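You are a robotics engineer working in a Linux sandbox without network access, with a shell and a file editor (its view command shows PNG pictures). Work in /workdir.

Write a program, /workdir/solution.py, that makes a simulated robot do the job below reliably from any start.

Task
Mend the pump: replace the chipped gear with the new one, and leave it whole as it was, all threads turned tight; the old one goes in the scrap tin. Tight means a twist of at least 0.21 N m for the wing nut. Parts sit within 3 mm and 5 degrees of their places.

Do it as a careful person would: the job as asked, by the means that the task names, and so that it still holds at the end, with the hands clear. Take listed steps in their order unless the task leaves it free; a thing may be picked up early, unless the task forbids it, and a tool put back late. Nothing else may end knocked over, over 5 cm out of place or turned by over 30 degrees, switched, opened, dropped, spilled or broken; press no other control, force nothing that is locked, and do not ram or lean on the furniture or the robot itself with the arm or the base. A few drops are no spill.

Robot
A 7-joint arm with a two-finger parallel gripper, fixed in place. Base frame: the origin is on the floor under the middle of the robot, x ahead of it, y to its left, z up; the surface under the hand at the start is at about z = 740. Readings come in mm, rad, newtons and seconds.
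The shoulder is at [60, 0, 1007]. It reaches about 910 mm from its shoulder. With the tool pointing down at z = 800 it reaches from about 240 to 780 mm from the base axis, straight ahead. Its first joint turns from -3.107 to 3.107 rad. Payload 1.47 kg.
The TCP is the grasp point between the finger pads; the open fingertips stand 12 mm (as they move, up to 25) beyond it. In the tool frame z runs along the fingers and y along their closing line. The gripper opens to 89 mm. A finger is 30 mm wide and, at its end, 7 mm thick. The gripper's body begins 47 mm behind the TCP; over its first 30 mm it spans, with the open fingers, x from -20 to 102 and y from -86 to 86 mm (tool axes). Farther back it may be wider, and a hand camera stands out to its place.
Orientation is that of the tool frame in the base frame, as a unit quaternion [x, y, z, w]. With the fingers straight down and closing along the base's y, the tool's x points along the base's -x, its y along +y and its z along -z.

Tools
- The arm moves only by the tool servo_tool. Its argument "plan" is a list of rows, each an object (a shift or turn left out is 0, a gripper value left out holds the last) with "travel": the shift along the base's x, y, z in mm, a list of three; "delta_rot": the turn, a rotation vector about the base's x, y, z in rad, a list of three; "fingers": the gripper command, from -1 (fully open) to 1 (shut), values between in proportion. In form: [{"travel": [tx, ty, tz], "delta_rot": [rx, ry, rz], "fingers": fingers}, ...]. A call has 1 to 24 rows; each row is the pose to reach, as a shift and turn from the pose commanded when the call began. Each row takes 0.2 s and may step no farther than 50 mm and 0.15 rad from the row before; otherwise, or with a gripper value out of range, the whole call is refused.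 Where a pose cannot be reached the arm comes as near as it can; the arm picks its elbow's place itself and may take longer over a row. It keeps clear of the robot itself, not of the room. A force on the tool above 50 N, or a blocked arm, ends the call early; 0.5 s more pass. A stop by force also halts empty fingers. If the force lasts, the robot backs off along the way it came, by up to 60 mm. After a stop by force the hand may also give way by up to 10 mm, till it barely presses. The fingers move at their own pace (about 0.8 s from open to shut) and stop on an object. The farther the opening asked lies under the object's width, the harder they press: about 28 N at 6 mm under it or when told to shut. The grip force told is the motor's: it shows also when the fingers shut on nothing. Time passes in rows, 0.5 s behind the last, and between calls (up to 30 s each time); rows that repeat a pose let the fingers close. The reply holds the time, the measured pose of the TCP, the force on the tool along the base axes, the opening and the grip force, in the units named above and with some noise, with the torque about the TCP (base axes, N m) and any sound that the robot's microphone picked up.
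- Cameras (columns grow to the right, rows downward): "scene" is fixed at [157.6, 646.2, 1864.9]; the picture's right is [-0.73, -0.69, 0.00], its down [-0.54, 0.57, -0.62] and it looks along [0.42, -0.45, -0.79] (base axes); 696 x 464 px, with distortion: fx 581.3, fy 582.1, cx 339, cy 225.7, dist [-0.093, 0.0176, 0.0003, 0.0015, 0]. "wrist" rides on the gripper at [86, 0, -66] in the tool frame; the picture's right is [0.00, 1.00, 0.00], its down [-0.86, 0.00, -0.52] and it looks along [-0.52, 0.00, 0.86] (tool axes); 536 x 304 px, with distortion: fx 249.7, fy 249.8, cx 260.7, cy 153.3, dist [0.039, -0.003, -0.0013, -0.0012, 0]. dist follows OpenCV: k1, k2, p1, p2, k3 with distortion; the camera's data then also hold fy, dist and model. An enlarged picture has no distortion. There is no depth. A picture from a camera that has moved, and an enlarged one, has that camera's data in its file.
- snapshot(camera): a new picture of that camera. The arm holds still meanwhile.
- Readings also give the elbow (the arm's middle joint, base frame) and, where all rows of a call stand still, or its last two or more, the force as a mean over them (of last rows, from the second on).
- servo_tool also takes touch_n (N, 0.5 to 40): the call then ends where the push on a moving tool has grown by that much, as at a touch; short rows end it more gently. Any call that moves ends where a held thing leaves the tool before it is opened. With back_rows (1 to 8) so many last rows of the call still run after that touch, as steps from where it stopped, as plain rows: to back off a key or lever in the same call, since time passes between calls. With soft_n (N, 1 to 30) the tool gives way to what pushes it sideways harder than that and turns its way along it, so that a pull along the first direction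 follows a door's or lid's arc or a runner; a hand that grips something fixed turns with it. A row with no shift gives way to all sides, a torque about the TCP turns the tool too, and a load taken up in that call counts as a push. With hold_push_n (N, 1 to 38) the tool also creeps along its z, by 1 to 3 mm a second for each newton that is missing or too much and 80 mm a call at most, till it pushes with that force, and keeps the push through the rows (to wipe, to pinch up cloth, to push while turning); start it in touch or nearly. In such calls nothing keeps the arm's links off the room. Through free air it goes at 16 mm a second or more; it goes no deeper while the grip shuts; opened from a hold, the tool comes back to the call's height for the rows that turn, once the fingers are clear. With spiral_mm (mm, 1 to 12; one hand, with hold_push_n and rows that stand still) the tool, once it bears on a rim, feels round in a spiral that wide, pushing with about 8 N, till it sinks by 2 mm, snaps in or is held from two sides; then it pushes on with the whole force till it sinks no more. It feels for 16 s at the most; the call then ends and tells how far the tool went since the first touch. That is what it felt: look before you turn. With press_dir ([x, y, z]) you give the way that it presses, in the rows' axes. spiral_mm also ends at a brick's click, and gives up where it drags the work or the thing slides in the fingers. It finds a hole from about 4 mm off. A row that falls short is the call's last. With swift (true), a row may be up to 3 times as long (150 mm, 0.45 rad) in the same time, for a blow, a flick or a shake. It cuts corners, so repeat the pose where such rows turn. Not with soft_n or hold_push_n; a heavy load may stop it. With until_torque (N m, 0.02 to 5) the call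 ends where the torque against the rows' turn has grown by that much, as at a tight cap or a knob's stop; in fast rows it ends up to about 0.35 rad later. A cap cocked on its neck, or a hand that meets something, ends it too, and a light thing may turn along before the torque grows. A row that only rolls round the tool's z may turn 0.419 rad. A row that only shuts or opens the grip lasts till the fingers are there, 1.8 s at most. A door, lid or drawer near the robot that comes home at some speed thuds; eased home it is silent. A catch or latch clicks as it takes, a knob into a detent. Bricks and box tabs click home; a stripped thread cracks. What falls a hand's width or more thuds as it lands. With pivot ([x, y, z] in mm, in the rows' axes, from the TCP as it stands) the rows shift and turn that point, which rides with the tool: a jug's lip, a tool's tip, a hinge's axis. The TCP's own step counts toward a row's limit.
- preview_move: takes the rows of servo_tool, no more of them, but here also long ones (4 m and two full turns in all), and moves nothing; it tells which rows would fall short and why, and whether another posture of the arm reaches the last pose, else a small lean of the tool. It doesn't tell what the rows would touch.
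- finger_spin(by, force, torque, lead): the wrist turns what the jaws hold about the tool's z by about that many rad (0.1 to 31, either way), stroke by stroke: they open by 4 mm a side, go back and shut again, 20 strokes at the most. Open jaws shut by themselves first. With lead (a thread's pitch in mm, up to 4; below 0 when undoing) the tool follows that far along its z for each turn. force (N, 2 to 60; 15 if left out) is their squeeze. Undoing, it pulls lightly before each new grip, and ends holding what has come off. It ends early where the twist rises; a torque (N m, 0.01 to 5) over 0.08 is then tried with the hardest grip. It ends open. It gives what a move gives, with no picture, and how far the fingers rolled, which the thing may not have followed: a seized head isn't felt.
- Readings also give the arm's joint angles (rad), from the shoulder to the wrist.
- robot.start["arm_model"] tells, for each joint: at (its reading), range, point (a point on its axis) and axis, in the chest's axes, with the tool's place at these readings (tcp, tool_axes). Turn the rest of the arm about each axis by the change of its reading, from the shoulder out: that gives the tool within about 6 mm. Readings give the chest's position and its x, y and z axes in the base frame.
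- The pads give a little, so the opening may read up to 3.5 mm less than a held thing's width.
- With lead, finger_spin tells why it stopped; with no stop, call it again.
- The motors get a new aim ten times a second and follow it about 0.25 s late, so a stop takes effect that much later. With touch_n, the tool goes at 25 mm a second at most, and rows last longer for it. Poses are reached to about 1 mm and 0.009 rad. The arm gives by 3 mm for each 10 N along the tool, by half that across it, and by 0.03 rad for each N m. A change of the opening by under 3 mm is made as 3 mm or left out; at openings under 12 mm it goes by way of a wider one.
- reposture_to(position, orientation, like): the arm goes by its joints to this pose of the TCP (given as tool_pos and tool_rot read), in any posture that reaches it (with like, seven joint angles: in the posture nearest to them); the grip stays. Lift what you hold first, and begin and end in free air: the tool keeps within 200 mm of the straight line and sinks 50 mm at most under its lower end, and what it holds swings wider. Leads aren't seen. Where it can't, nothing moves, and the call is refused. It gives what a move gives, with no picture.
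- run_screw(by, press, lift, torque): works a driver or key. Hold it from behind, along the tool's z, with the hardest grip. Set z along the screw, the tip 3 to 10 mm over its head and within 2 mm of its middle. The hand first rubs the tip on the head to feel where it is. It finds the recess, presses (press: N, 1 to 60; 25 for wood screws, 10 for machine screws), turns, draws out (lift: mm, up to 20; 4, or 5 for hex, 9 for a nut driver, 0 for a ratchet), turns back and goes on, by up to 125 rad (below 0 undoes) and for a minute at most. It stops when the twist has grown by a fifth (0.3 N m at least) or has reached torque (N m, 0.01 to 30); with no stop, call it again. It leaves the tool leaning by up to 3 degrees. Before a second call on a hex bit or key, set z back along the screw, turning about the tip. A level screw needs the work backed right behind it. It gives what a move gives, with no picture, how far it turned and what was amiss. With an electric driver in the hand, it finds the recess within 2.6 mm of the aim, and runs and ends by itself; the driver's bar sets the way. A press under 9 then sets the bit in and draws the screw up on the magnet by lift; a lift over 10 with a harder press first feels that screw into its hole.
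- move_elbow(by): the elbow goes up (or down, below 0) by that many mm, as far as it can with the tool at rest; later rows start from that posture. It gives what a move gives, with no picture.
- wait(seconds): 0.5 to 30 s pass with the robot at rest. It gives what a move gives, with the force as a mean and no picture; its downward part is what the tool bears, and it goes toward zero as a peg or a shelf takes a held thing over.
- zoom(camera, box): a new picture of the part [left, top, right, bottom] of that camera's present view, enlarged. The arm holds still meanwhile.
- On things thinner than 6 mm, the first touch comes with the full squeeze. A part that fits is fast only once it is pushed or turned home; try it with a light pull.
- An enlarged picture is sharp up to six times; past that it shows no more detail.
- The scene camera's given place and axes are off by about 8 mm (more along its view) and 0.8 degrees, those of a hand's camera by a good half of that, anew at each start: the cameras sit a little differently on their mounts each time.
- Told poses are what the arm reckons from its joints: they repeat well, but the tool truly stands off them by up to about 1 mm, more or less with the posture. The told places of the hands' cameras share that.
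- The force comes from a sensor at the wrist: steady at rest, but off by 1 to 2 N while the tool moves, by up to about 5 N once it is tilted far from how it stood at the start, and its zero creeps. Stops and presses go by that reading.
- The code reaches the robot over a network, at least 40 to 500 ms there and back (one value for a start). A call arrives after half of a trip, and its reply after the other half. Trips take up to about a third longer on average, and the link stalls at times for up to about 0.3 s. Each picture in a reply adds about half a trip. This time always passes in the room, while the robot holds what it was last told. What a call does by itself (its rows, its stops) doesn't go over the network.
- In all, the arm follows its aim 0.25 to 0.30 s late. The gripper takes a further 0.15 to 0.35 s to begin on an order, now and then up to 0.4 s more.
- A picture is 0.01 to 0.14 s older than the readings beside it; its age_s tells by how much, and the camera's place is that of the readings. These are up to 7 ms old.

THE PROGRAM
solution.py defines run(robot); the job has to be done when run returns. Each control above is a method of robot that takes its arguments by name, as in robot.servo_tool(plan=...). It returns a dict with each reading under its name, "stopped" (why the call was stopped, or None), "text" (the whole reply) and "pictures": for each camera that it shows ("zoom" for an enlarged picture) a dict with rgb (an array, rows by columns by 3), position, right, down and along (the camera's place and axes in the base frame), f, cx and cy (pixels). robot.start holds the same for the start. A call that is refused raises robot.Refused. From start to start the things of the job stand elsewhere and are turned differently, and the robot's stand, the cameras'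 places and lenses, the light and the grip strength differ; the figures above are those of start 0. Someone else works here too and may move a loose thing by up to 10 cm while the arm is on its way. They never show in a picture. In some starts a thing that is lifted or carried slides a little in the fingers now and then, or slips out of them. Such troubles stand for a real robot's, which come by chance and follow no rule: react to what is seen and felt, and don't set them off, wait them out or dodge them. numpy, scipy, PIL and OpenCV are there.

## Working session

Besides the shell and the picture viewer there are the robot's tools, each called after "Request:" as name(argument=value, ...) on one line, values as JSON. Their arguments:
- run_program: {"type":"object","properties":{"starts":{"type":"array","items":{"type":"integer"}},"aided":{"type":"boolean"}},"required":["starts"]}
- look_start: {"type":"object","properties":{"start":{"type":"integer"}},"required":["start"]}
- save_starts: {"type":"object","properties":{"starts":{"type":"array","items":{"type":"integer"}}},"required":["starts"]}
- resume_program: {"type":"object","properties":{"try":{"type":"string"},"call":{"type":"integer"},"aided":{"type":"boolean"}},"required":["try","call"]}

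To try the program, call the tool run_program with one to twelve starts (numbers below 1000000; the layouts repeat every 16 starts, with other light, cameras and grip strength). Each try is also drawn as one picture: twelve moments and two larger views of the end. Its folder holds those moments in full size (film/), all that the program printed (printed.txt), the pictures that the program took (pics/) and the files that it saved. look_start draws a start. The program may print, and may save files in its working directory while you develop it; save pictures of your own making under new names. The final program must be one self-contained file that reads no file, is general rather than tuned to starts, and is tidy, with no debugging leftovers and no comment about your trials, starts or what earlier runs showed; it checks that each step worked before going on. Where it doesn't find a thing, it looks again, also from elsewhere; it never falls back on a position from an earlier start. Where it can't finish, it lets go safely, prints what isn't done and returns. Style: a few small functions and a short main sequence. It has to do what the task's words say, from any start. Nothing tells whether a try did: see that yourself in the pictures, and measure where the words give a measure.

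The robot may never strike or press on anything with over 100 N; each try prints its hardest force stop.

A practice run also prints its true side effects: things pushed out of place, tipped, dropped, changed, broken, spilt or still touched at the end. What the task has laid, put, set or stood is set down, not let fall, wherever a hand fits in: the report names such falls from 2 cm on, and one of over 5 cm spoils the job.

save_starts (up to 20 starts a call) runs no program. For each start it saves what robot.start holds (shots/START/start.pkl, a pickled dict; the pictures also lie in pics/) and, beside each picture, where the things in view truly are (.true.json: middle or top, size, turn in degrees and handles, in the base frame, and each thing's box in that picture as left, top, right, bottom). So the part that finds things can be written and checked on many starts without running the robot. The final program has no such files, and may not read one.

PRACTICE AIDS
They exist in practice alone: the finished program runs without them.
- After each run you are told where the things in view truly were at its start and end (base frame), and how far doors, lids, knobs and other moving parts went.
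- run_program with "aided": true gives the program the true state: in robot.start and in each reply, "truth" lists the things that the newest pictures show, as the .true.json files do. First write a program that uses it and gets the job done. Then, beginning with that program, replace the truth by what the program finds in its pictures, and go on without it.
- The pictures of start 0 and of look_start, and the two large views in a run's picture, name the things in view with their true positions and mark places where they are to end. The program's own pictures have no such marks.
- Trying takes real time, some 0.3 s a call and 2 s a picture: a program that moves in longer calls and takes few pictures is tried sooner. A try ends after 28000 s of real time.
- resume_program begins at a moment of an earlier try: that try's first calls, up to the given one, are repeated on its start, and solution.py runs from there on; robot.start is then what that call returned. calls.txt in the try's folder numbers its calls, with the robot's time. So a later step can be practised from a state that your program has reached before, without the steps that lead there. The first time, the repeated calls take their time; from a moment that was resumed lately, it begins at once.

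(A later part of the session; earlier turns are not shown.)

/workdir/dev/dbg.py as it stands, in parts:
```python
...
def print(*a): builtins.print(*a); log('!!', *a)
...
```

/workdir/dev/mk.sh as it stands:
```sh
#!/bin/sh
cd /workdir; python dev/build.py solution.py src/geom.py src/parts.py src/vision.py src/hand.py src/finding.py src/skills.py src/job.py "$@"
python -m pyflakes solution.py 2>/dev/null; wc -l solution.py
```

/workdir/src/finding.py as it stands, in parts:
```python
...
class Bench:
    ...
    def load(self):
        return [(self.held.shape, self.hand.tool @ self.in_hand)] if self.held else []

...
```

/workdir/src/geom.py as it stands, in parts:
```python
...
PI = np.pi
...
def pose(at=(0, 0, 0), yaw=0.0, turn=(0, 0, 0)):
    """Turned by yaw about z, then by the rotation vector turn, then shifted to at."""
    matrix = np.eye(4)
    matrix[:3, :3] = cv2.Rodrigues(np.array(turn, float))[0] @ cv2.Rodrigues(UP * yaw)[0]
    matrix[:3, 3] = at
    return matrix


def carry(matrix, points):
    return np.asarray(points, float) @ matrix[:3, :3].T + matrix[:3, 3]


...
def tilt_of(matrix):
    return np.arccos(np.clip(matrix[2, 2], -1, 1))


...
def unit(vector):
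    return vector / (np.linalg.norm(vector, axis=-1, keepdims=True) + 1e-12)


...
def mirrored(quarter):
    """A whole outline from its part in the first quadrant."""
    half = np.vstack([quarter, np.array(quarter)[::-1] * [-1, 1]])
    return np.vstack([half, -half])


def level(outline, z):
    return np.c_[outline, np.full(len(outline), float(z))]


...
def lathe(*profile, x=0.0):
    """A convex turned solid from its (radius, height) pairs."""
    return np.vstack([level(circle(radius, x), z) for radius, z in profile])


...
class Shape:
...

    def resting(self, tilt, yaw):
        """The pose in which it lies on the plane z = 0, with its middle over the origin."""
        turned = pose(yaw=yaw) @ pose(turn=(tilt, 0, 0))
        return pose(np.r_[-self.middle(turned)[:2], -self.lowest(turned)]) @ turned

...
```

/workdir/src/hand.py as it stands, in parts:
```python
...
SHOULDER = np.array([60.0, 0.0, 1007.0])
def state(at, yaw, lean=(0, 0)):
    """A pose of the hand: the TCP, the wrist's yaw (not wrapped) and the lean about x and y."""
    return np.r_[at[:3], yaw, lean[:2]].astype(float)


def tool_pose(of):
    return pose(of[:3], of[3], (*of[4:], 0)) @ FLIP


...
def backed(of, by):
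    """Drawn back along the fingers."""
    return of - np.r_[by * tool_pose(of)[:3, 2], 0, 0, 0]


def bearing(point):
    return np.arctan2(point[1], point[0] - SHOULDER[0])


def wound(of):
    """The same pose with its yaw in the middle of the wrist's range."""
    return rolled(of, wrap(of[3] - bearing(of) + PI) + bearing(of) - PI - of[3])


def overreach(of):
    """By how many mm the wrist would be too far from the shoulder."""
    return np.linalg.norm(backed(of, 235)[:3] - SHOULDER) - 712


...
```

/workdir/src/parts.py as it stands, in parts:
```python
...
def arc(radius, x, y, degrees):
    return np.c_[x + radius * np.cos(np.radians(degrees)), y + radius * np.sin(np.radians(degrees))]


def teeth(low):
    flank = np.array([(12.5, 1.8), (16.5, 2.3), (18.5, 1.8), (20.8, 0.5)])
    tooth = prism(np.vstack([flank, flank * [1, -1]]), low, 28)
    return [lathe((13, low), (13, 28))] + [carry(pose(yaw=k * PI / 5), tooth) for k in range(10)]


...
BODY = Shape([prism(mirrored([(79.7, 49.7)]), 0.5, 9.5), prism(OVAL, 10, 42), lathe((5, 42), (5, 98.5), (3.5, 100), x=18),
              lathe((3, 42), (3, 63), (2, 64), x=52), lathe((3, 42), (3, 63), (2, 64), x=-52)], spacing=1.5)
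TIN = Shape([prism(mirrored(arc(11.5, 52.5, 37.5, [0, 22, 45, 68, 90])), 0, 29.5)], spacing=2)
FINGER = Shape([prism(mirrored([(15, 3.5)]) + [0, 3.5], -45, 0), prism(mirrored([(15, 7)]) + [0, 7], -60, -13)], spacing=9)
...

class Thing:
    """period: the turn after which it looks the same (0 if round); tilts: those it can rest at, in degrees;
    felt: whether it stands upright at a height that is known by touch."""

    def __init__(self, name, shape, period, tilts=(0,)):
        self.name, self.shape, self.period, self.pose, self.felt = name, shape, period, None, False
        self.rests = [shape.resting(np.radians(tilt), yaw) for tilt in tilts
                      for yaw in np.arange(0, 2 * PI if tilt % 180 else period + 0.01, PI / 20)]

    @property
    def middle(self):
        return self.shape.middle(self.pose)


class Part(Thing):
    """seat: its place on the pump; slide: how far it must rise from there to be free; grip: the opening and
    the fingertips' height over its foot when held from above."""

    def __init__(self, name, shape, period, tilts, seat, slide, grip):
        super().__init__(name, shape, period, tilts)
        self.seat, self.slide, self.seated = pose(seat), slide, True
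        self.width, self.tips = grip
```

```bash
cd /workdir; grep -n "=====\|!!" runs/016_start0/log.txt | head -80; sed -n 1,75p runs/016_start0/log.txt | cut -c1-230
```

```text
2:===== calibrate
21:===== survey
43:===== take_off shaft cap
68:===== take_off pulley
93:===== take_off wing nut
153:===== take_off wing nut
213:===== take_off cover
238:===== scrap chipped gear
248:!! Setback: the chipped gear has moved.
259:!! Setback: the chipped gear has moved.
270:!! Setback: the chipped gear has moved.
354:!! Setback: the chipped gear is nowhere to be seen.
383:===== put_on new gear
410:===== put_on cover
436:===== put_on wing nut
501:===== put_on wing nut
562:===== put_on pulley
588:===== put_on shaft cap
620:===== free_hand
624:!! The pump is mended.
#1 reposture_to  1.8; p: [430.4, 130.3, 1049.7]; F: [-0.6, 0.4, 0.1]; T: [-0.07, -0.08, -0.01]; gap: 88.8; gf: 0.1 yaw 0 lean 0 j1 0.8
===== calibrate
#2 move_elbow {'by': 150} 2.8; p: [430.4, 129.9, 1050.0]; F: [-0.1, 0.5, 0.0]; T: [-0.08, -0.03, 0.0]; gap: 88.8; gf: 0.1; out of reach, approached as far as the arm can: row 1 yaw 0 lean 0 j1 0.8
#3   3.7; p: [430.4, 129.9, 1050.0]; F: [-0.1, 0.5, 0.1]; T: [-0.08, -0.02, -0.01]; gap: 88.8; gf: 0.0 yaw 0 lean 0 j1 0.8
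#4   5.0; p: [530.2, 151.5, 1009.7]; F: [0.0, 0.2, 0.8]; T: [-0.01, 0.0, 0.0]; gap: 88.8; gf: 0.0 yaw -2 lean 0 j1 0.8
#5 zoom d001
#6 zoom d002
    RECOG True pump [610. 126. 750.] [(0.42, 0), (0.42, 0), (0.07, 0), (0.07, 0)] 1.1s pump at [589.9 181.4 775.6] yaw 89.8 tilt 0.0 | err [ 4.9  1.4 -8.4] yaw -90.0 tilt 0
#7   8.4; p: [578.3, 215.9, 901.9]; F: [-0.7, 0.5, -0.3]; T: [-0.07, -0.11, -0.01]; gap: 88.8; gf: 0.1 yaw 1 lean 0 j1 0.7
#8 zoom d003
#9   11.9; p: [554.3, 190.7, 902.3]; F: [-0.5, 0.4, 0.2]; T: [-0.06, -0.06, 0.0]; gap: 88.8; gf: 0.1 yaw -89 lean 0 j1 1.0
#10 zoom d004
#11   15.3; p: [598.9, 216.4, 902.6]; F: [-0.5, 0.1, 0.0]; T: [-0.03, -0.07, 0.0]; gap: 88.8; gf: 0.0 yaw -178 lean 0 j1 1.1
#12 zoom d005
#13   18.8; p: [555.3, 170.9, 902.6]; F: [0.2, 0.1, 0.5]; T: [-0.02, 0.03, 0.0]; gap: 88.8; gf: 0.0 yaw -268 lean 0 j1 1.4
#14 zoom d006
#15   21.5; p: [584.9, 198.5, 889.1]; F: [-0.2, 0.3, 0.1]; T: [-0.03, -0.04, 0.0]; gap: 0.0; gf: 22.4 yaw -268 lean 0 j1 1.3
#16  {'touch_n': 2} 23.2; p: [584.6, 198.7, 882.9]; F: [-0.3, 0.3, 0.0]; T: [0.0, -0.01, 0.01]; gap: 0.0; gf: 22.1; stopped in row 5: touch; online yaw -268 lean 0 j1 1.3
#17   24.1; p: [584.0, 198.5, 905.2]; F: [-0.5, 0.4, 0.4]; T: [-0.05, -0.08, -0.01]; gap: 0.0; gf: 22.8 yaw -268 lean 0 j1 1.3
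    PUMP pump at [584.6 180.4 783.3] yaw 89.9 tilt 0.0 | err [-0.4  0.4 -0.7] yaw -90.0 tilt 0 [  0.    0.7 -10.6]
===== survey
#18 move_elbow {'by': 150} 26.2; p: [584.4, 198.4, 905.1]; F: [0.0, 0.1, -0.1]; T: [-0.02, 0.01, -0.01]; gap: 0.0; gf: 22.7; out of reach, approached as far as the arm can: row 1 yaw -268 lean 0 j1 0.5
#19   28.1; p: [584.5, 198.7, 905.3]; F: [-0.1, 0.1, 0.4]; T: [-0.02, -0.01, -0.01]; gap: 88.8; gf: 0.1 yaw -268 lean 0 j1 0.5
#20   33.4; p: [435.4, 147.5, 994.6]; F: [-0.3, 0.3, 0.0]; T: [-0.03, -0.05, 0.01]; gap: 88.8; gf: 0.2 yaw -445 lean 0 j1 0.4
#21   36.3; p: [364.2, 123.5, 1036.9]; F: [0.0, 0.2, -0.2]; T: [-0.02, 0.0, 0.0]; gap: 88.8; gf: 0.2 yaw 2 lean 0 j1 0.6
#22 zoom d007
#23   37.5; p: [364.4, 123.5, 1037.0]; F: [0.0, 0.2, -0.2]; T: [-0.02, 0.02, 0.0]; gap: 88.8; gf: 0.0 yaw 2 lean 0 j1 0.6
#24   40.0; p: [517.4, 30.5, 1008.2]; F: [-0.6, 0.3, 0.5]; T: [-0.03, -0.09, 0.01]; gap: 88.8; gf: 0.1 yaw -16 lean 0 j1 0.5
#25 zoom d008
#26 zoom d009
    RECOG False scrap tin [827.  39. 747.] [(0.24, 0), (0.19, 0), (0.16, 0), (0.16, 0)] 0.3s 
#27 zoom d010
    RECOG False scrap tin [884. -14. 747.] [(0.23, 0), (0.18, 0), (0.16, 0), (0.16, 0)] 0.6s 
#28 zoom d011
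    RECOG False scrap tin [545. -80. 747.] [(0.25, 0), (0.24, 0), (0.24, 0), (0.15, 0)] 0.5s 
#29 zoom d012
    RECOG True scrap tin [ 730. -128.  747.] [(0.37, 0), (0.16, 0), (0.15, 0), (0.14, 0)] 0.6s scrap tin at [691.  -71.1 761.8] yaw 89.8 tilt 0.0 | err [ 1.  -1.1 -5.2] yaw -90.0 tilt 0
#30   45.1; p: [516.5, 29.9, 1006.8]; F: [-0.1, 0.3, 0.0]; T: [-0.05, 0.0, 0.0]; gap: 88.8; gf: 0.1 yaw -16 lean 0 j1 0.5
#31   46.0; p: [516.6, 30.0, 1007.0]; F: [0.0, 0.6, -0.1]; T: [-0.09, 0.01, 0.0]; gap: 88.8; gf: 0.1 yaw -16 lean 0 j1 0.5
#32 zoom d013
#33 zoom d014
    RECOG True new gear [541. -78. 747.] [(0.48, 0), (0.18, 0), (0.16, 29), (0.15, 27)] 1.1s new gear at [544.5 -81.1 772.7] yaw 14.5 tilt 0.0 | err [-0.5 -0.1 -1.3] yaw -129.0 tilt 0
===== take_off shaft cap
#34 move_elbow {'by': 150} 48.6; p: [516.6, 30.0, 1007.0]; F: [-0.2, 0.5, 0.1]; T: [-0.08, -0.02, 0.0]; gap: 88.8; gf: 0.1; out of reach, approached as far as the arm can: row 1 yaw -16 lean 0 j1 0.5
#35   51.5; p: [584.7, 180.7, 954.9]; F: [-0.2, 0.0, -0.1]; T: [-0.01, -0.02, 0.0]; gap: 88.8; gf: 0.1 yaw -90 lean 0 j1 0.6
#36 zoom d015
    REFINE1f 0.55 pump at [584.5 180.4 783.3] yaw 89.9 tilt 0.0 | err [-0.5  0.4 -0.7] yaw -90.0 tilt 0
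    PUMP pump at [584.5 180.4 783.3] yaw 89.9 tilt 0.0 | err [-0.5  0.4 -0.7] yaw -90.0 tilt 0 [  0.    0.7 -10.6]
#37   53.6; p: [585.0, 180.7, 954.8]; F: [-0.4, 0.2, 0.0]; T: [-0.03, -0.06, 0.0]; gap: 37.7; gf: 0.0 yaw -90 lean 0 j1 0.6
#38   54.7; p: [584.6, 198.9, 999.7]; F: [-0.4, -0.1, -0.2]; T: [0.03, -0.06, 0.0]; gap: 37.7; gf: 0.1 yaw -90 lean 0 j1 0.6
#39 zoom d016
    REFINE1f 0.89 shaft cap at [584.8 198.  850.3] yaw 89.9 tilt 0.0 | err [-0.2 -0.  -0.7] yaw -90.0 tilt 0
#40   56.3; p: [585.4, 197.9, 904.4]; F: [-0.3, 0.0, -0.2]; T: [0.0, -0.05, -0.01]; gap: 37.7; gf: 0.1 yaw -90 lean 0 j1 0.7
#41 zoom d017
    REFINE2f 0.53 shaft cap at [584.8 197.9 850.3] yaw 89.9 tilt 0.0 | err [-0.2 -0.1 -0.7] yaw -90.0 tilt 0
#42   57.6; p: [584.4, 198.3, 894.6]; F: [-0.4, 0.2, -0.2]; T: [-0.02, -0.04, 0.0]; gap: 37.7; gf: 0.1 yaw -90 lean 0 j1 0.7
#43  {'touch_n': 5} 59.5; p: [585.0, 198.3, 870.1]; F: [-0.3, -0.4, -0.2]; T: [0.06, -0.04, 0.0]; gap: 37.7; gf: 0.1 yaw -90 lean 0 j1 0.7
#44   61.0; p: [584.9, 198.3, 870.2]; F: [-0.6, -0.1, -0.1]; T: [0.02, -0.07, -0.01]; gap: 21.6; gf: 28.1 yaw -90 lean 0 j1 0.7
#45   62.3; p: [585.0, 197.4, 887.2]; F: [-0.6, 0.1, -0.4]; T: [-0.01, -0.08, 0.0]; gap: 21.6; gf: 27.7; heard: pop yaw -90 lean 0 j1 0.7
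#46   63.2; p: [584.8, 198.3, 912.1]; F: [-0.6, -0.3, -0.2]; T: [0.05, -0.08, 0.0]; gap: 21.6; gf: 28.2 yaw -90 lean 0 j1 0.7
#47 zoom d018
    INHAND [-0.6  0.1 28. ] pitch -1.7 shaft cap at [584.8 197.4 892.1] yaw 89.3 tilt 1.6 | err [-0.2 -0.6 -0.9] yaw -90.0 tilt 0
    SPOT [554. 345. 747.] 0.0s
#48   65.7; p: [553.5, 346.3, 814.6]; F: [-0.5, 0.3, -0.6]; T: [-0.05, -0.06, 0.0]; gap: 21.6; gf: 28.2 yaw -90 lean 1 j1 0.8
#49   66.6; p: [554.0, 346.3, 791.5]; F: [-0.3, -0.2, 0.0]; T: [0.03, -0.05, 0.0]; gap: 21.6; gf: 27.9 yaw -90 lean 1 j1 0.8
#50  {'touch_n': 3} 68.5; p: [553.9, 346.3, 779.7]; F: [-0.6, 0.3, 0.2]; T: [-0.04, -0.07, 0.01]; gap: 21.6; gf: 27.9; stopped in row 6: touch; online yaw -90 lean 1 j1 0.8
#51   70.3; p: [553.5, 347.3, 814.8]; F: [-0.2, 0.1, -0.3]; T: [-0.01, -0.02, -0.01]; gap: 37.7; gf: 0.0 yaw -90 lean 2 j1 0.8
===== take_off pulley
#52 move_elbow {'by': 150} 71.3; p: [553.7, 347.4, 815.3]; F: [-0.4, 0.0, 0.1]; T: [0.01, -0.06, 0.0]; gap: 37.7; gf: 0.0; out of reach, approached as far as the arm can: row 1 yaw -90 lean 1 j1 0.8
#53   73.5; p: [584.5, 181.1, 951.2]; F: [-0.4, 0.1, 0.1]; T: [-0.01, -0.05, 0.0]; gap: 37.7; gf: 0.0 yaw -90 lean 0 j1 0.6
#54 zoom d019
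    REFINE1f 0.56 pump at [584.6 179.8 783.3] yaw 89.8 tilt 0.0 | err [-0.4 -0.2 -0.7] yaw -90.0 tilt 0
    PUMP pump at [584.6 179.8 783.3] yaw 89.8 tilt 0.0 | err [-0.4 -0.2 -0.7] yaw -90.0 tilt 0 [  0.    0.7 -10.6]
#55   75.4; p: [584.5, 180.8, 951.1]; F: [-0.3, -0.1, -0.1]; T: [0.01, -0.04, 0.0]; gap: 71.5; gf: 0.1 yaw -90 lean 0 j1 0.6
#56   76.5; p: [584.5, 198.4, 977.2]; F: [-0.5, -0.1, -0.3]; T: [0.02, -0.06, 0.0]; gap: 71.5; gf: 0.0 yaw -90 lean 0 j1 0.6
```

```bash
cd /workdir; cp -r src dev/src_v1; python - <<'E'
import re
def sub(f,a,b):
    s=open(f).read(); assert s.count(a)==1,(f,a,s.count(a)); open(f,'w').write(s.replace(a,b))
g='src/geom.py'
sub(g,'''    def resting(self, tilt, yaw):''','''    def highest(self, where):
        return carry(where, self.corners)[:, 2].max()

    def contains(self, point):
        return any((planes[:, :3] @ point + planes[:, 3] < 0).all() for planes in self.planes)

    def resting(self, tilt, yaw):''')
p='src/parts.py'
sub(p,"lathe((13, low), (13, 28))]","lathe((13, low), (13, 28.2))]")
sub(p,'''lathe((3, 42), (3, 63), (2, 64), x=-52)], spacing=1.5)''','''lathe((3, 42), (3, 63), (2, 64), x=-52)],
             [(level(mirrored(arc(21.7, 18, 0, range(6, 147, 10))), 42), 1)], 1.5)''')
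sub(p,"arc(11.5, 52.5, 37.5, [0, 22, 45, 68, 90])), 0, 29.5)","arc(10.8, 52.5, 37.5, [0, 22, 45, 68, 90])), 0, 30)")
s=open(p).read(); s=s[:s.index('class Thing:')]+'''class Thing:
    """period: the turn after which it looks the same (0 if round); tilts: those it can rest at, in degrees;
    side and height: from where it is best seen (the hand's yaw on the pump's, and its height over the thing);
    felt: whether it stands upright at a height that is known by touch."""

    def __init__(self, name, shape, period, tilts=(0,), side=PI, height=150):
        self.name, self.shape, self.period, self.side, self.height = name, shape, period, side, height
        self.pose, self.felt = None, False
        self.rests = [shape.resting(np.radians(tilt), yaw) for tilt in tilts
                      for yaw in np.arange(0, 2 * PI if tilt % 180 else period + 0.01, PI / 20)]

    @property
    def middle(self):
        return self.shape.middle(self.pose)


class Part(Thing):
    """seat: its place on the pump; slide: how far it must rise from there to be free; grip: the opening and
    the fingertips' height over its foot when held from its top; waist: the same when held from its side."""

    def __init__(self, name, shape, period, tilts, seat, slide, grip, waist):
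        super().__init__(name, shape, period, tilts, side=PI * (seat[0] >= 0))
        self.seat, self.slide, self.grip, self.waist, self.seated = pose(seat), slide, grip, waist, True

    @property
    def tumbled(self):
        return tilt_of(self.pose) > 0.8

    @property
    def width(self):
        return (self.waist if self.tumbled else self.grip)[0]
'''
open(p,'w').write(s)
h='src/hand.py'
sub(h,'''    return np.linalg.norm(backed(of, 235)[:3] - SHOULDER) - 712
''','''    axis, inward = tool_pose(of)[:3, 2], SHOULDER - backed(of, 247)[:3]
    return np.linalg.norm(inward - 76 * unit(inward - axis * (axis @ inward))) - 642
''')
sub(h,'''def overreach(of):''','''def eased(of):
    """About the same pose, with its yaw well inside the wrist's range."""
    return state(of, np.clip(wound(of)[3], bearing(of) - 5.9, bearing(of) - 0.3), of[4:])


def overreach(of):''')
E
python - <<'E'
import json,glob
for s in range(16):
    t=json.load(open(f'/workdir/shots/{s}/pics/000_scene.true.json'))['things']
    print(s,[(x['yaw']) for x in t if x['name']=='wing nut'],[ (x['centre'],x['yaw'],x['tilt']) for x in t if x['name'] in('new gear','scrap tin')])
E
grep -h "overreach\|out of reach" runs/016_start*/log.txt | grep -v move_elbow | head; sed -n 93,112p runs/016_start0/log.txt | cut -c1-220; sed -n 445,500p runs/016_start0/log.txt | cut -c1-200
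```

```text
0 [-90.0, -90.0] [([545.0, -81.0, 774.0], -129.0, 0), ([690.0, -70.0, 767.0], -90.0, 0)]
1 [-90.0, -90.0] [([553.0, 67.0, 773.0], 121.0, 27)]
2 [-90.0, -90.0] [([559.0, 151.0, 774.0], 44.0, 0), ([645.0, 37.0, 767.0], 86.0, 0)]
3 [-90.0, -90.0] [([493.0, -83.0, 774.0], -66.0, 0)]
4 [-90.0, -90.0] [([517.0, -2.0, 774.0], -36.0, 0)]
5 [-90.0, -90.0] [([535.0, -93.0, 774.0], -109.0, 0), ([690.0, -70.0, 767.0], -90.0, 0)]
6 [-90.0, -90.0] [([584.0, -37.0, 774.0], 54.0, 0)]
7 [-90.0, -90.0] [([547.0, 6.0, 761.0], 9.0, 27)]
8 [-90.0, -90.0] [([539.0, 5.0, 774.0], 38.0, 0)]
9 [-90.0, -90.0] [([511.0, -129.0, 774.0], -90.0, 0), ([690.0, -120.0, 767.0], -90.0, 0)]
10 [-90.0, -90.0] [([550.0, -71.0, 774.0], -21.0, 0)]
11 [-90.0, -90.0] [([516.0, 150.0, 774.0], -112.0, 0), ([575.0, -1.0, 767.0], -1.0, 0)]
12 [-90.0, -90.0] [([590.0, 76.0, 774.0], -158.0, 0)]
13 [-90.0, -90.0] [([658.0, -43.0, 774.0], -100.0, 0)]
14 [-90.0, -90.0] [([452.0, -38.0, 761.0], 100.0, 27)]
15 [-90.0, -90.0] [([531.0, 35.0, 773.0], -4.0, 27)]
===== take_off wing nut
#70 move_elbow {'by': 150} 96.2; p: [404.0, 165.2, 809.4]; F: [-0.7, 0.0, -0.3]; T: [0.0, -0.11, -0.01]; gap: 71.5; gf: 0.0; out of reach, approached as far as the arm can: row 1 yaw -90 lean 0 j1 0.7
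#71   98.6; p: [585.0, 179.8, 951.3]; F: [-0.3, 0.4, 0.3]; T: [-0.05, -0.05, 0.0]; gap: 71.5; gf: 0.0 yaw -90 lean 0 j1 0.6
#72 zoom d023
    REFINE1f 0.55 pump at [584.3 180.2 783.3] yaw 89.8 tilt 0.0 | err [-0.7  0.2 -0.7] yaw -90.0 tilt 0
    PUMP pump at [584.3 180.2 783.3] yaw 89.8 tilt 0.0 | err [-0.7  0.2 -0.7] yaw -90.0 tilt 0 [  0.    0.7 -10.6]
#73   100.6; p: [584.8, 179.5, 951.4]; F: [-0.4, 0.3, 0.2]; T: [-0.05, -0.06, 0.0]; gap: 18.8; gf: 0.1 yaw -90 lean 0 j1 0.6
#74   101.7; p: [584.5, 233.0, 962.5]; F: [-0.5, 0.3, 0.2]; T: [-0.04, -0.07, -0.01]; gap: 18.8; gf: 0.1 yaw -90 lean 0 j1 0.6
#75 zoom d024
    REFINE1f 0.71 wing nut at [584.8 232.2 812.3] yaw 89.8 tilt 0.0 | err [-0.2  0.2 -0.7] yaw -90.0 tilt 0
#76   103.5; p: [584.3, 232.1, 873.2]; F: [-0.7, -0.2, 0.4]; T: [0.03, -0.1, 0.0]; gap: 18.8; gf: 0.2 yaw -90 lean 0 j1 0.6
#77 zoom d025
    REFINE2f 0.48 wing nut at [584.8 232.1 812.3] yaw 89.7 tilt 0.0 | err [-0.2  0.1 -0.7] yaw -90.0 tilt 0
#78   104.8; p: [584.9, 232.7, 863.4]; F: [-0.5, -0.4, -0.2]; T: [0.05, -0.08, 0.0]; gap: 18.8; gf: 0.1 yaw -90 lean 0 j1 0.6
#79  {'touch_n': 5} 106.7; p: [585.2, 232.4, 839.2]; F: [-0.6, 0.4, 0.0]; T: [-0.05, -0.09, -0.01]; gap: 18.8; gf: 0.1 yaw -90 lean 0 j1 0.6
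#80   108.2; p: [584.6, 232.5, 840.0]; F: [-1.9, -0.2, 2.4]; T: [0.02, 0.06, -0.02]; gap: 3.2; gf: 25.3 yaw -90 lean 0 j1 0.6
#81   109.3; p: [584.8, 232.5, 840.3]; F: [-1.0, -0.2, 1.7]; T: [0.0, -0.06, -0.04]; gap: 3.2; gf: 25.5 yaw -56 lean 0 j1 0.6
#82   113.8; p: [585.2, 232.2, 841.4]; F: [-0.5, 0.0, -0.1]; T: [0.0, -0.05, 0.01]; gap: 3.2; gf: 24.6 yaw 124 lean 0 j1 1.0
#83   116.1; p: [584.7, 233.1, 842.0]; F: [-2.8, 0.3, 2.0]; T: [0.01, -0.07, -0.03]; gap: 3.2; gf: 25.6 yaw -416 lean 0 j1 0.5
#84   120.6; p: [585.1, 232.3, 841.6]; F: [0.4, -0.4, 0.1]; T: [0.03, -0.07, -0.04]; gap: 3.2; gf: 25.6 yaw 124 lean 0 j1 1.0
#330   551.3; p: [424.3, 305.6, 801.2]; F: [0.1, -0.3, -0.2]; T: [0.04, 0.01, 0.0]; gap: 18.8; gf: 0.0 yaw -90 lean 0 j1 0.4
#331  {'touch_n': 5} 553.2; p: [424.5, 305.6, 777.3]; F: [0.3, -0.3, -0.5]; T: [0.04, 0.04, 0.0]; gap: 18.8; gf: 0.1 yaw -90 lean 0 j1 0.4
#332   554.7; p: [424.4, 305.6, 777.3]; F: [0.2, -0.4, -0.2]; T: [0.04, 0.02, 0.0]; gap: 3.2; gf: 25.4 yaw -90 lean 0 j1 0.4
#333   555.9; p: [424.3, 305.6, 785.2]; F: [-0.1, -0.3, 0.0]; T: [0.02, -0.03, 0.0]; gap: 3.2; gf: 25.5 yaw -90 lean 0 j1 0.4
#334   556.7; p: [424.2, 305.9, 810.1]; F: [0.2, 0.2, -0.5]; T: [-0.05, 0.01, 0.01]; gap: 3.2; gf: 25.8 yaw -90 lean 0 j1 0.4
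#335 zoom d094
    INHAND [-0.3 -0.1 36.3] pitch -0.4 wing nut at [424.1 305.5 782.8] yaw 90.2 tilt 0.3 | err [-0.9  0.5  0.8] yaw -90.0 tilt 0
#336   559.6; p: [584.6, 181.2, 951.8]; F: [-0.1, -0.2, -0.4]; T: [0.01, -0.05, -0.01]; gap: 3.2; gf: 25.6 yaw -90 lean 0 j1 0.2
#337 zoom d095
    REFINE1f 0.60 pump at [584.5 179.7 783.3] yaw 89.8 tilt 0.0 | err [-0.5 -0.3 -0.7] yaw -90.0 tilt 0
    PUMP pump at [584.5 179.7 783.3] yaw 89.8 tilt 0.0 | err [-0.5 -0.3 -0.7] yaw -90.0 tilt 0 [  0.    0.7 -10.6]
#338   561.2; p: [584.9, 128.7, 871.5]; F: [-0.6, -0.2, 0.3]; T: [0.02, -0.1, 0.01]; gap: 3.2; gf: 25.5 yaw -90 lean 0 j1 0.1
#339   562.3; p: [584.7, 128.7, 856.8]; F: [0.0, -0.2, -0.1]; T: [0.03, -0.02, 0.0]; gap: 3.2; gf: 25.2 yaw -90 lean 0 j1 0.1
#340  {'touch_n': 4} 564.1; p: [584.9, 129.2, 847.3]; F: [0.1, 0.1, 0.1]; T: [0.0, -0.03, 0.0]; gap: 3.2; gf: 25.0; stopped in row 5: touch; online yaw -90 lean 0 j1 0.1
#341  {'until_torque': 0.15} 566.1; p: [585.0, 127.9, 846.7]; F: [0.5, -0.4, -2.4]; T: [0.13, 0.06, 0.0]; gap: 3.2; gf: 25.3 yaw -250 lean 0 j1 0.5
#342   567.3; p: [585.0, 128.0, 846.7]; F: [2.3, 0.9, -7.3]; T: [0.01, -0.04, 0.01]; gap: 3.2; gf: 25.2 yaw -250 lean 0 j1 0.5
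#343   568.2; p: [585.0, 128.0, 846.7]; F: [-0.4, -0.5, -4.1]; T: [0.08, 0.05, 0.0]; gap: 3.2; gf: 25.2 yaw -250 lean 0 j1 0.5
#344   572.9; p: [584.8, 128.8, 846.9]; F: [-2.6, -0.6, 0.0]; T: [-0.06, 0.0, 0.01]; gap: 3.2; gf: 25.1 yaw -70 lean 0 j1 0.1
#345  {'until_torque': 0.15} 575.2; p: [584.8, 128.4, 846.3]; F: [-2.0, -2.4, 0.3]; T: [0.03, 0.0, 0.01]; gap: 3.2; gf: 25.3 yaw 110 lean 0 j1 0.5
#346   579.7; p: [584.6, 128.9, 846.0]; F: [-2.5, -0.9, 0.1]; T: [-0.02, 0.01, -0.01]; gap: 3.2; gf: 25.6 yaw -430 lean 0 j1 0.1
#347  {'until_torque': 0.15} 582.0; p: [584.9, 128.1, 845.3]; F: [-1.7, -1.8, -0.2]; T: [-0.01, -0.01, 0.04]; gap: 3.2; gf: 25.1 yaw -250 lean 0 j1 0.5
#348   586.9; p: [584.4, 128.9, 845.8]; F: [-1.8, -0.9, 0.2]; T: [0.01, 0.01, 0.01]; gap: 3.2; gf: 25.4 yaw -430 lean 0 j1 0.1
#349  {'until_torque': 0.15} 589.2; p: [585.0, 128.1, 845.2]; F: [-1.6, -1.7, 0.0]; T: [-0.04, -0.01, 0.02]; gap: 3.2; gf: 25.8 yaw 110 lean 0 j1 0.6
#350   593.5; p: [584.6, 129.1, 844.9]; F: [-3.0, -1.3, 0.2]; T: [0.05, -0.06, 0.02]; gap: 3.2; gf: 25.6 yaw -430 lean 0 j1 0.1
#351  {'until_torque': 0.15} 595.8; p: [585.0, 128.2, 844.5]; F: [0.2, -2.7, 0.5]; T: [0.07, -0.03, 0.03]; gap: 3.2; gf: 25.7 yaw 110 lean 0 j1 0.6
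#352   600.1; p: [584.8, 128.7, 844.9]; F: [-1.6, -1.2, 0.3]; T: [0.04, -0.01, 0.01]; gap: 3.2; gf: 25.1 yaw -430 lean 0 j1 0.1
#353  {'until_torque': 0.15} 602.4; p: [584.9, 128.6, 844.3]; F: [-1.8, -2.8, -0.1]; T: [0.09, -0.02, 0.03]; gap: 3.2; gf: 25.2 yaw -250 lean 0 j1 0.6
#354   606.8; p: [584.8, 128.6, 844.5]; F: [-1.4, -1.3, -0.3]; T: [0.11, -0.02, -0.03]; gap: 3.2; gf: 25.5 yaw -430 lean 0 j1 0.2
#355  {'until_torque': 0.15} 609.1; p: [584.9, 128.5, 843.9]; F: [-2.6, -2.6, -0.2]; T: [0.24, 0.02, 0.02]; gap: 3.2; gf: 25.6 yaw 110 lean 0 j1 0.6
#356   613.6; p: [584.7, 129.4, 844.0]; F: [-2.7, -1.5, 0.5]; T: [0.08, -0.03, 0.0]; gap: 3.2; gf: 25.4 yaw -70 lean 0 j1 0.2
#357  {'until_torque': 0.15} 615.9; p: [585.0, 127.6, 843.3]; F: [-1.1, -2.8, 0.0]; T: [0.05, -0.08, 0.03]; gap: 3.2; gf: 25.0 yaw 110 lean 0 j1 0.6
#358   620.1; p: [585.0, 128.8, 843.3]; F: [-1.9, -1.1, 0.1]; T: [0.04, -0.03, 0.0]; gap: 3.2; gf: 24.9 yaw -430 lean 0 j1 0.2
#359  {'until_torque': 0.15} 622.4; p: [585.0, 128.4, 842.7]; F: [-2.0, -1.6, -0.3]; T: [-0.06, -0.04, 0.0]; gap: 3.2; gf: 25.7 yaw 110 lean 0 j1 0.7
#360   627.0; p: [584.9, 128.7, 843.1]; F: [-2.2, -1.8, 0.8]; T: [0.05, 0.01, 0.01]; gap: 3.2; gf: 24.7 yaw -70 lean 0 j1 0.2
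#361  {'until_torque': 0.15} 629.3; p: [584.9, 128.7, 842.5]; F: [-2.3, -2.4, 0.4]; T: [0.24, 0.08, 0.04]; gap: 3.2; gf: 25.2 yaw 110 lean 0 j1 0.7
#362   633.7; p: [584.8, 129.0, 841.8]; F: [-1.9, -1.1, 0.1]; T: [0.03, 0.01, 0.01]; gap: 3.2; gf: 25.3 yaw -70 lean 0 j1 0.3
#363  {'until_torque': 0.15} 636.0; p: [585.0, 128.3, 841.3]; F: [-2.2, -1.7, -0.3]; T: [0.02, -0.04, 0.03]; gap: 3.2; gf: 25.8 yaw 110 lean 0 j1 0.7
#364   640.5; p: [584.8, 128.6, 842.2]; F: [-1.8, -1.3, 0.0]; T: [0.08, 0.1, 0.02]; gap: 3.2; gf: 25.1 yaw -70 lean 0 j1 0.3
#365  {'until_torque': 0.15} 642.8; p: [585.0, 128.3, 841.4]; F: [-1.7, -1.9, 0.3]; T: [0.06, 0.04, 0.03]; gap: 3.2; gf: 25.1 yaw 110 lean 0 j1 0.7
#366   647.4; p: [584.8, 128.8, 841.1]; F: [-0.1, -0.7, -0.1]; T: [0.03, 0.02, -0.02]; gap: 3.2; gf: 25.4 yaw -430 lean 0 j1 0.3
#367  {'until_torque': 0.15} 648.9; p: [585.0, 128.8, 841.0]; F: [-0.2, -0.5, 0.0]; T: [0.07, -0.04, -0.11]; gap: 3.2; gf: 26.3; stopped in row 4: the torque grew by the amount asked; the commanded po
#368   650.0; p: [585.0, 128.8, 841.0]; F: [0.8, -0.1, 0.0]; T: [0.09, 0.02, 0.13]; gap: 3.2; gf: 25.2 yaw -104 lean 0 j1 0.4
#369   651.1; p: [585.0, 128.8, 840.9]; F: [0.3, -0.4, -0.1]; T: [0.03, 0.04, 0.13]; gap: 3.2; gf: 26.1 yaw -107 lean 0 j1 0.4
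#370   652.2; p: [585.0, 128.8, 840.9]; F: [0.5, -0.1, 0.1]; T: [-0.06, 0.01, 0.21]; gap: 3.2; gf: 24.9 yaw -110 lean 0 j1 0.4
#371   653.3; p: [585.0, 128.8, 840.9]; F: [-0.1, -1.1, -0.4]; T: [0.11, -0.05, 0.17]; gap: 3.2; gf: 25.6 yaw -113 lean 0 j1 0.4
#372   654.4; p: [585.0, 128.8, 840.9]; F: [0.0, -1.1, -0.2]; T: [0.2, -0.09, 0.21]; gap: 3.6; gf: 24.9 yaw -115 lean 0 j1 0.4
#373   655.5; p: [585.0, 128.8, 840.9]; F: [0.0, -0.4, 0.0]; T: [0.01, 0.0, 0.27]; gap: 3.6; gf: 25.8 yaw -118 lean 0 j1 0.4
#374   656.6; p: [585.0, 128.8, 840.9]; F: [0.0, -0.4, -0.2]; T: [0.12, -0.05, 0.27]; gap: 3.6; gf: 25.2 yaw -121 lean 0 j1 0.4
#375   657.7; p: [585.0, 128.7, 840.9]; F: [0.5, -0.5, -0.7]; T: [-0.02, 0.01, 0.34]; gap: 3.6; gf: 25.6 yaw -124 lean 0 j1 0.4
#376   658.8; p: [585.0, 128.7, 840.9]; F: [-1.2, -2.1, 1.0]; T: [0.07, 0.03, 0.29]; gap: 3.6; gf: 25.4 yaw -127 lean 0 j1 0.4
#377   659.9; p: [585.0, 128.7, 840.9]; F: [1.7, 0.0, -0.5]; T: [-0.02, 0.01, 0.42]; gap: 3.6; gf: 25.7 yaw -130 lean 0 j1 0.4
#378   661.0; p: [585.0, 128.8, 840.9]; F: [-0.1, -0.9, 0.2]; T: [0.19, -0.11, 0.39]; gap: 3.6; gf: 25.0 yaw -132 lean 0 j1 0.4
#379   662.9; p: [585.0, 128.6, 876.8]; F: [0.1, -0.6, -0.2]; T: [0.06, 0.0, 0.0]; gap: 18.8; gf: 0.1 yaw -133 lean 0 j1 0.4
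#380 zoom d096
    REFINE1f 0.27 wing nut at [584.8 128.9 814. ] yaw 71.0 tilt 0.0 | err [-0.2  0.9  1. ] yaw -132.0 tilt 0
    RECOG True wing nut [585. 129. 805.] [(0.66, 0), (0.66, 0), (0.39, 4), (0.28, 0)] 0.7s wing nut at [584.1 128.1 812.4] yaw 47.5 tilt 0.0 | err [-0.9  0.1 -0.6] yaw -132.0 tilt 0
```

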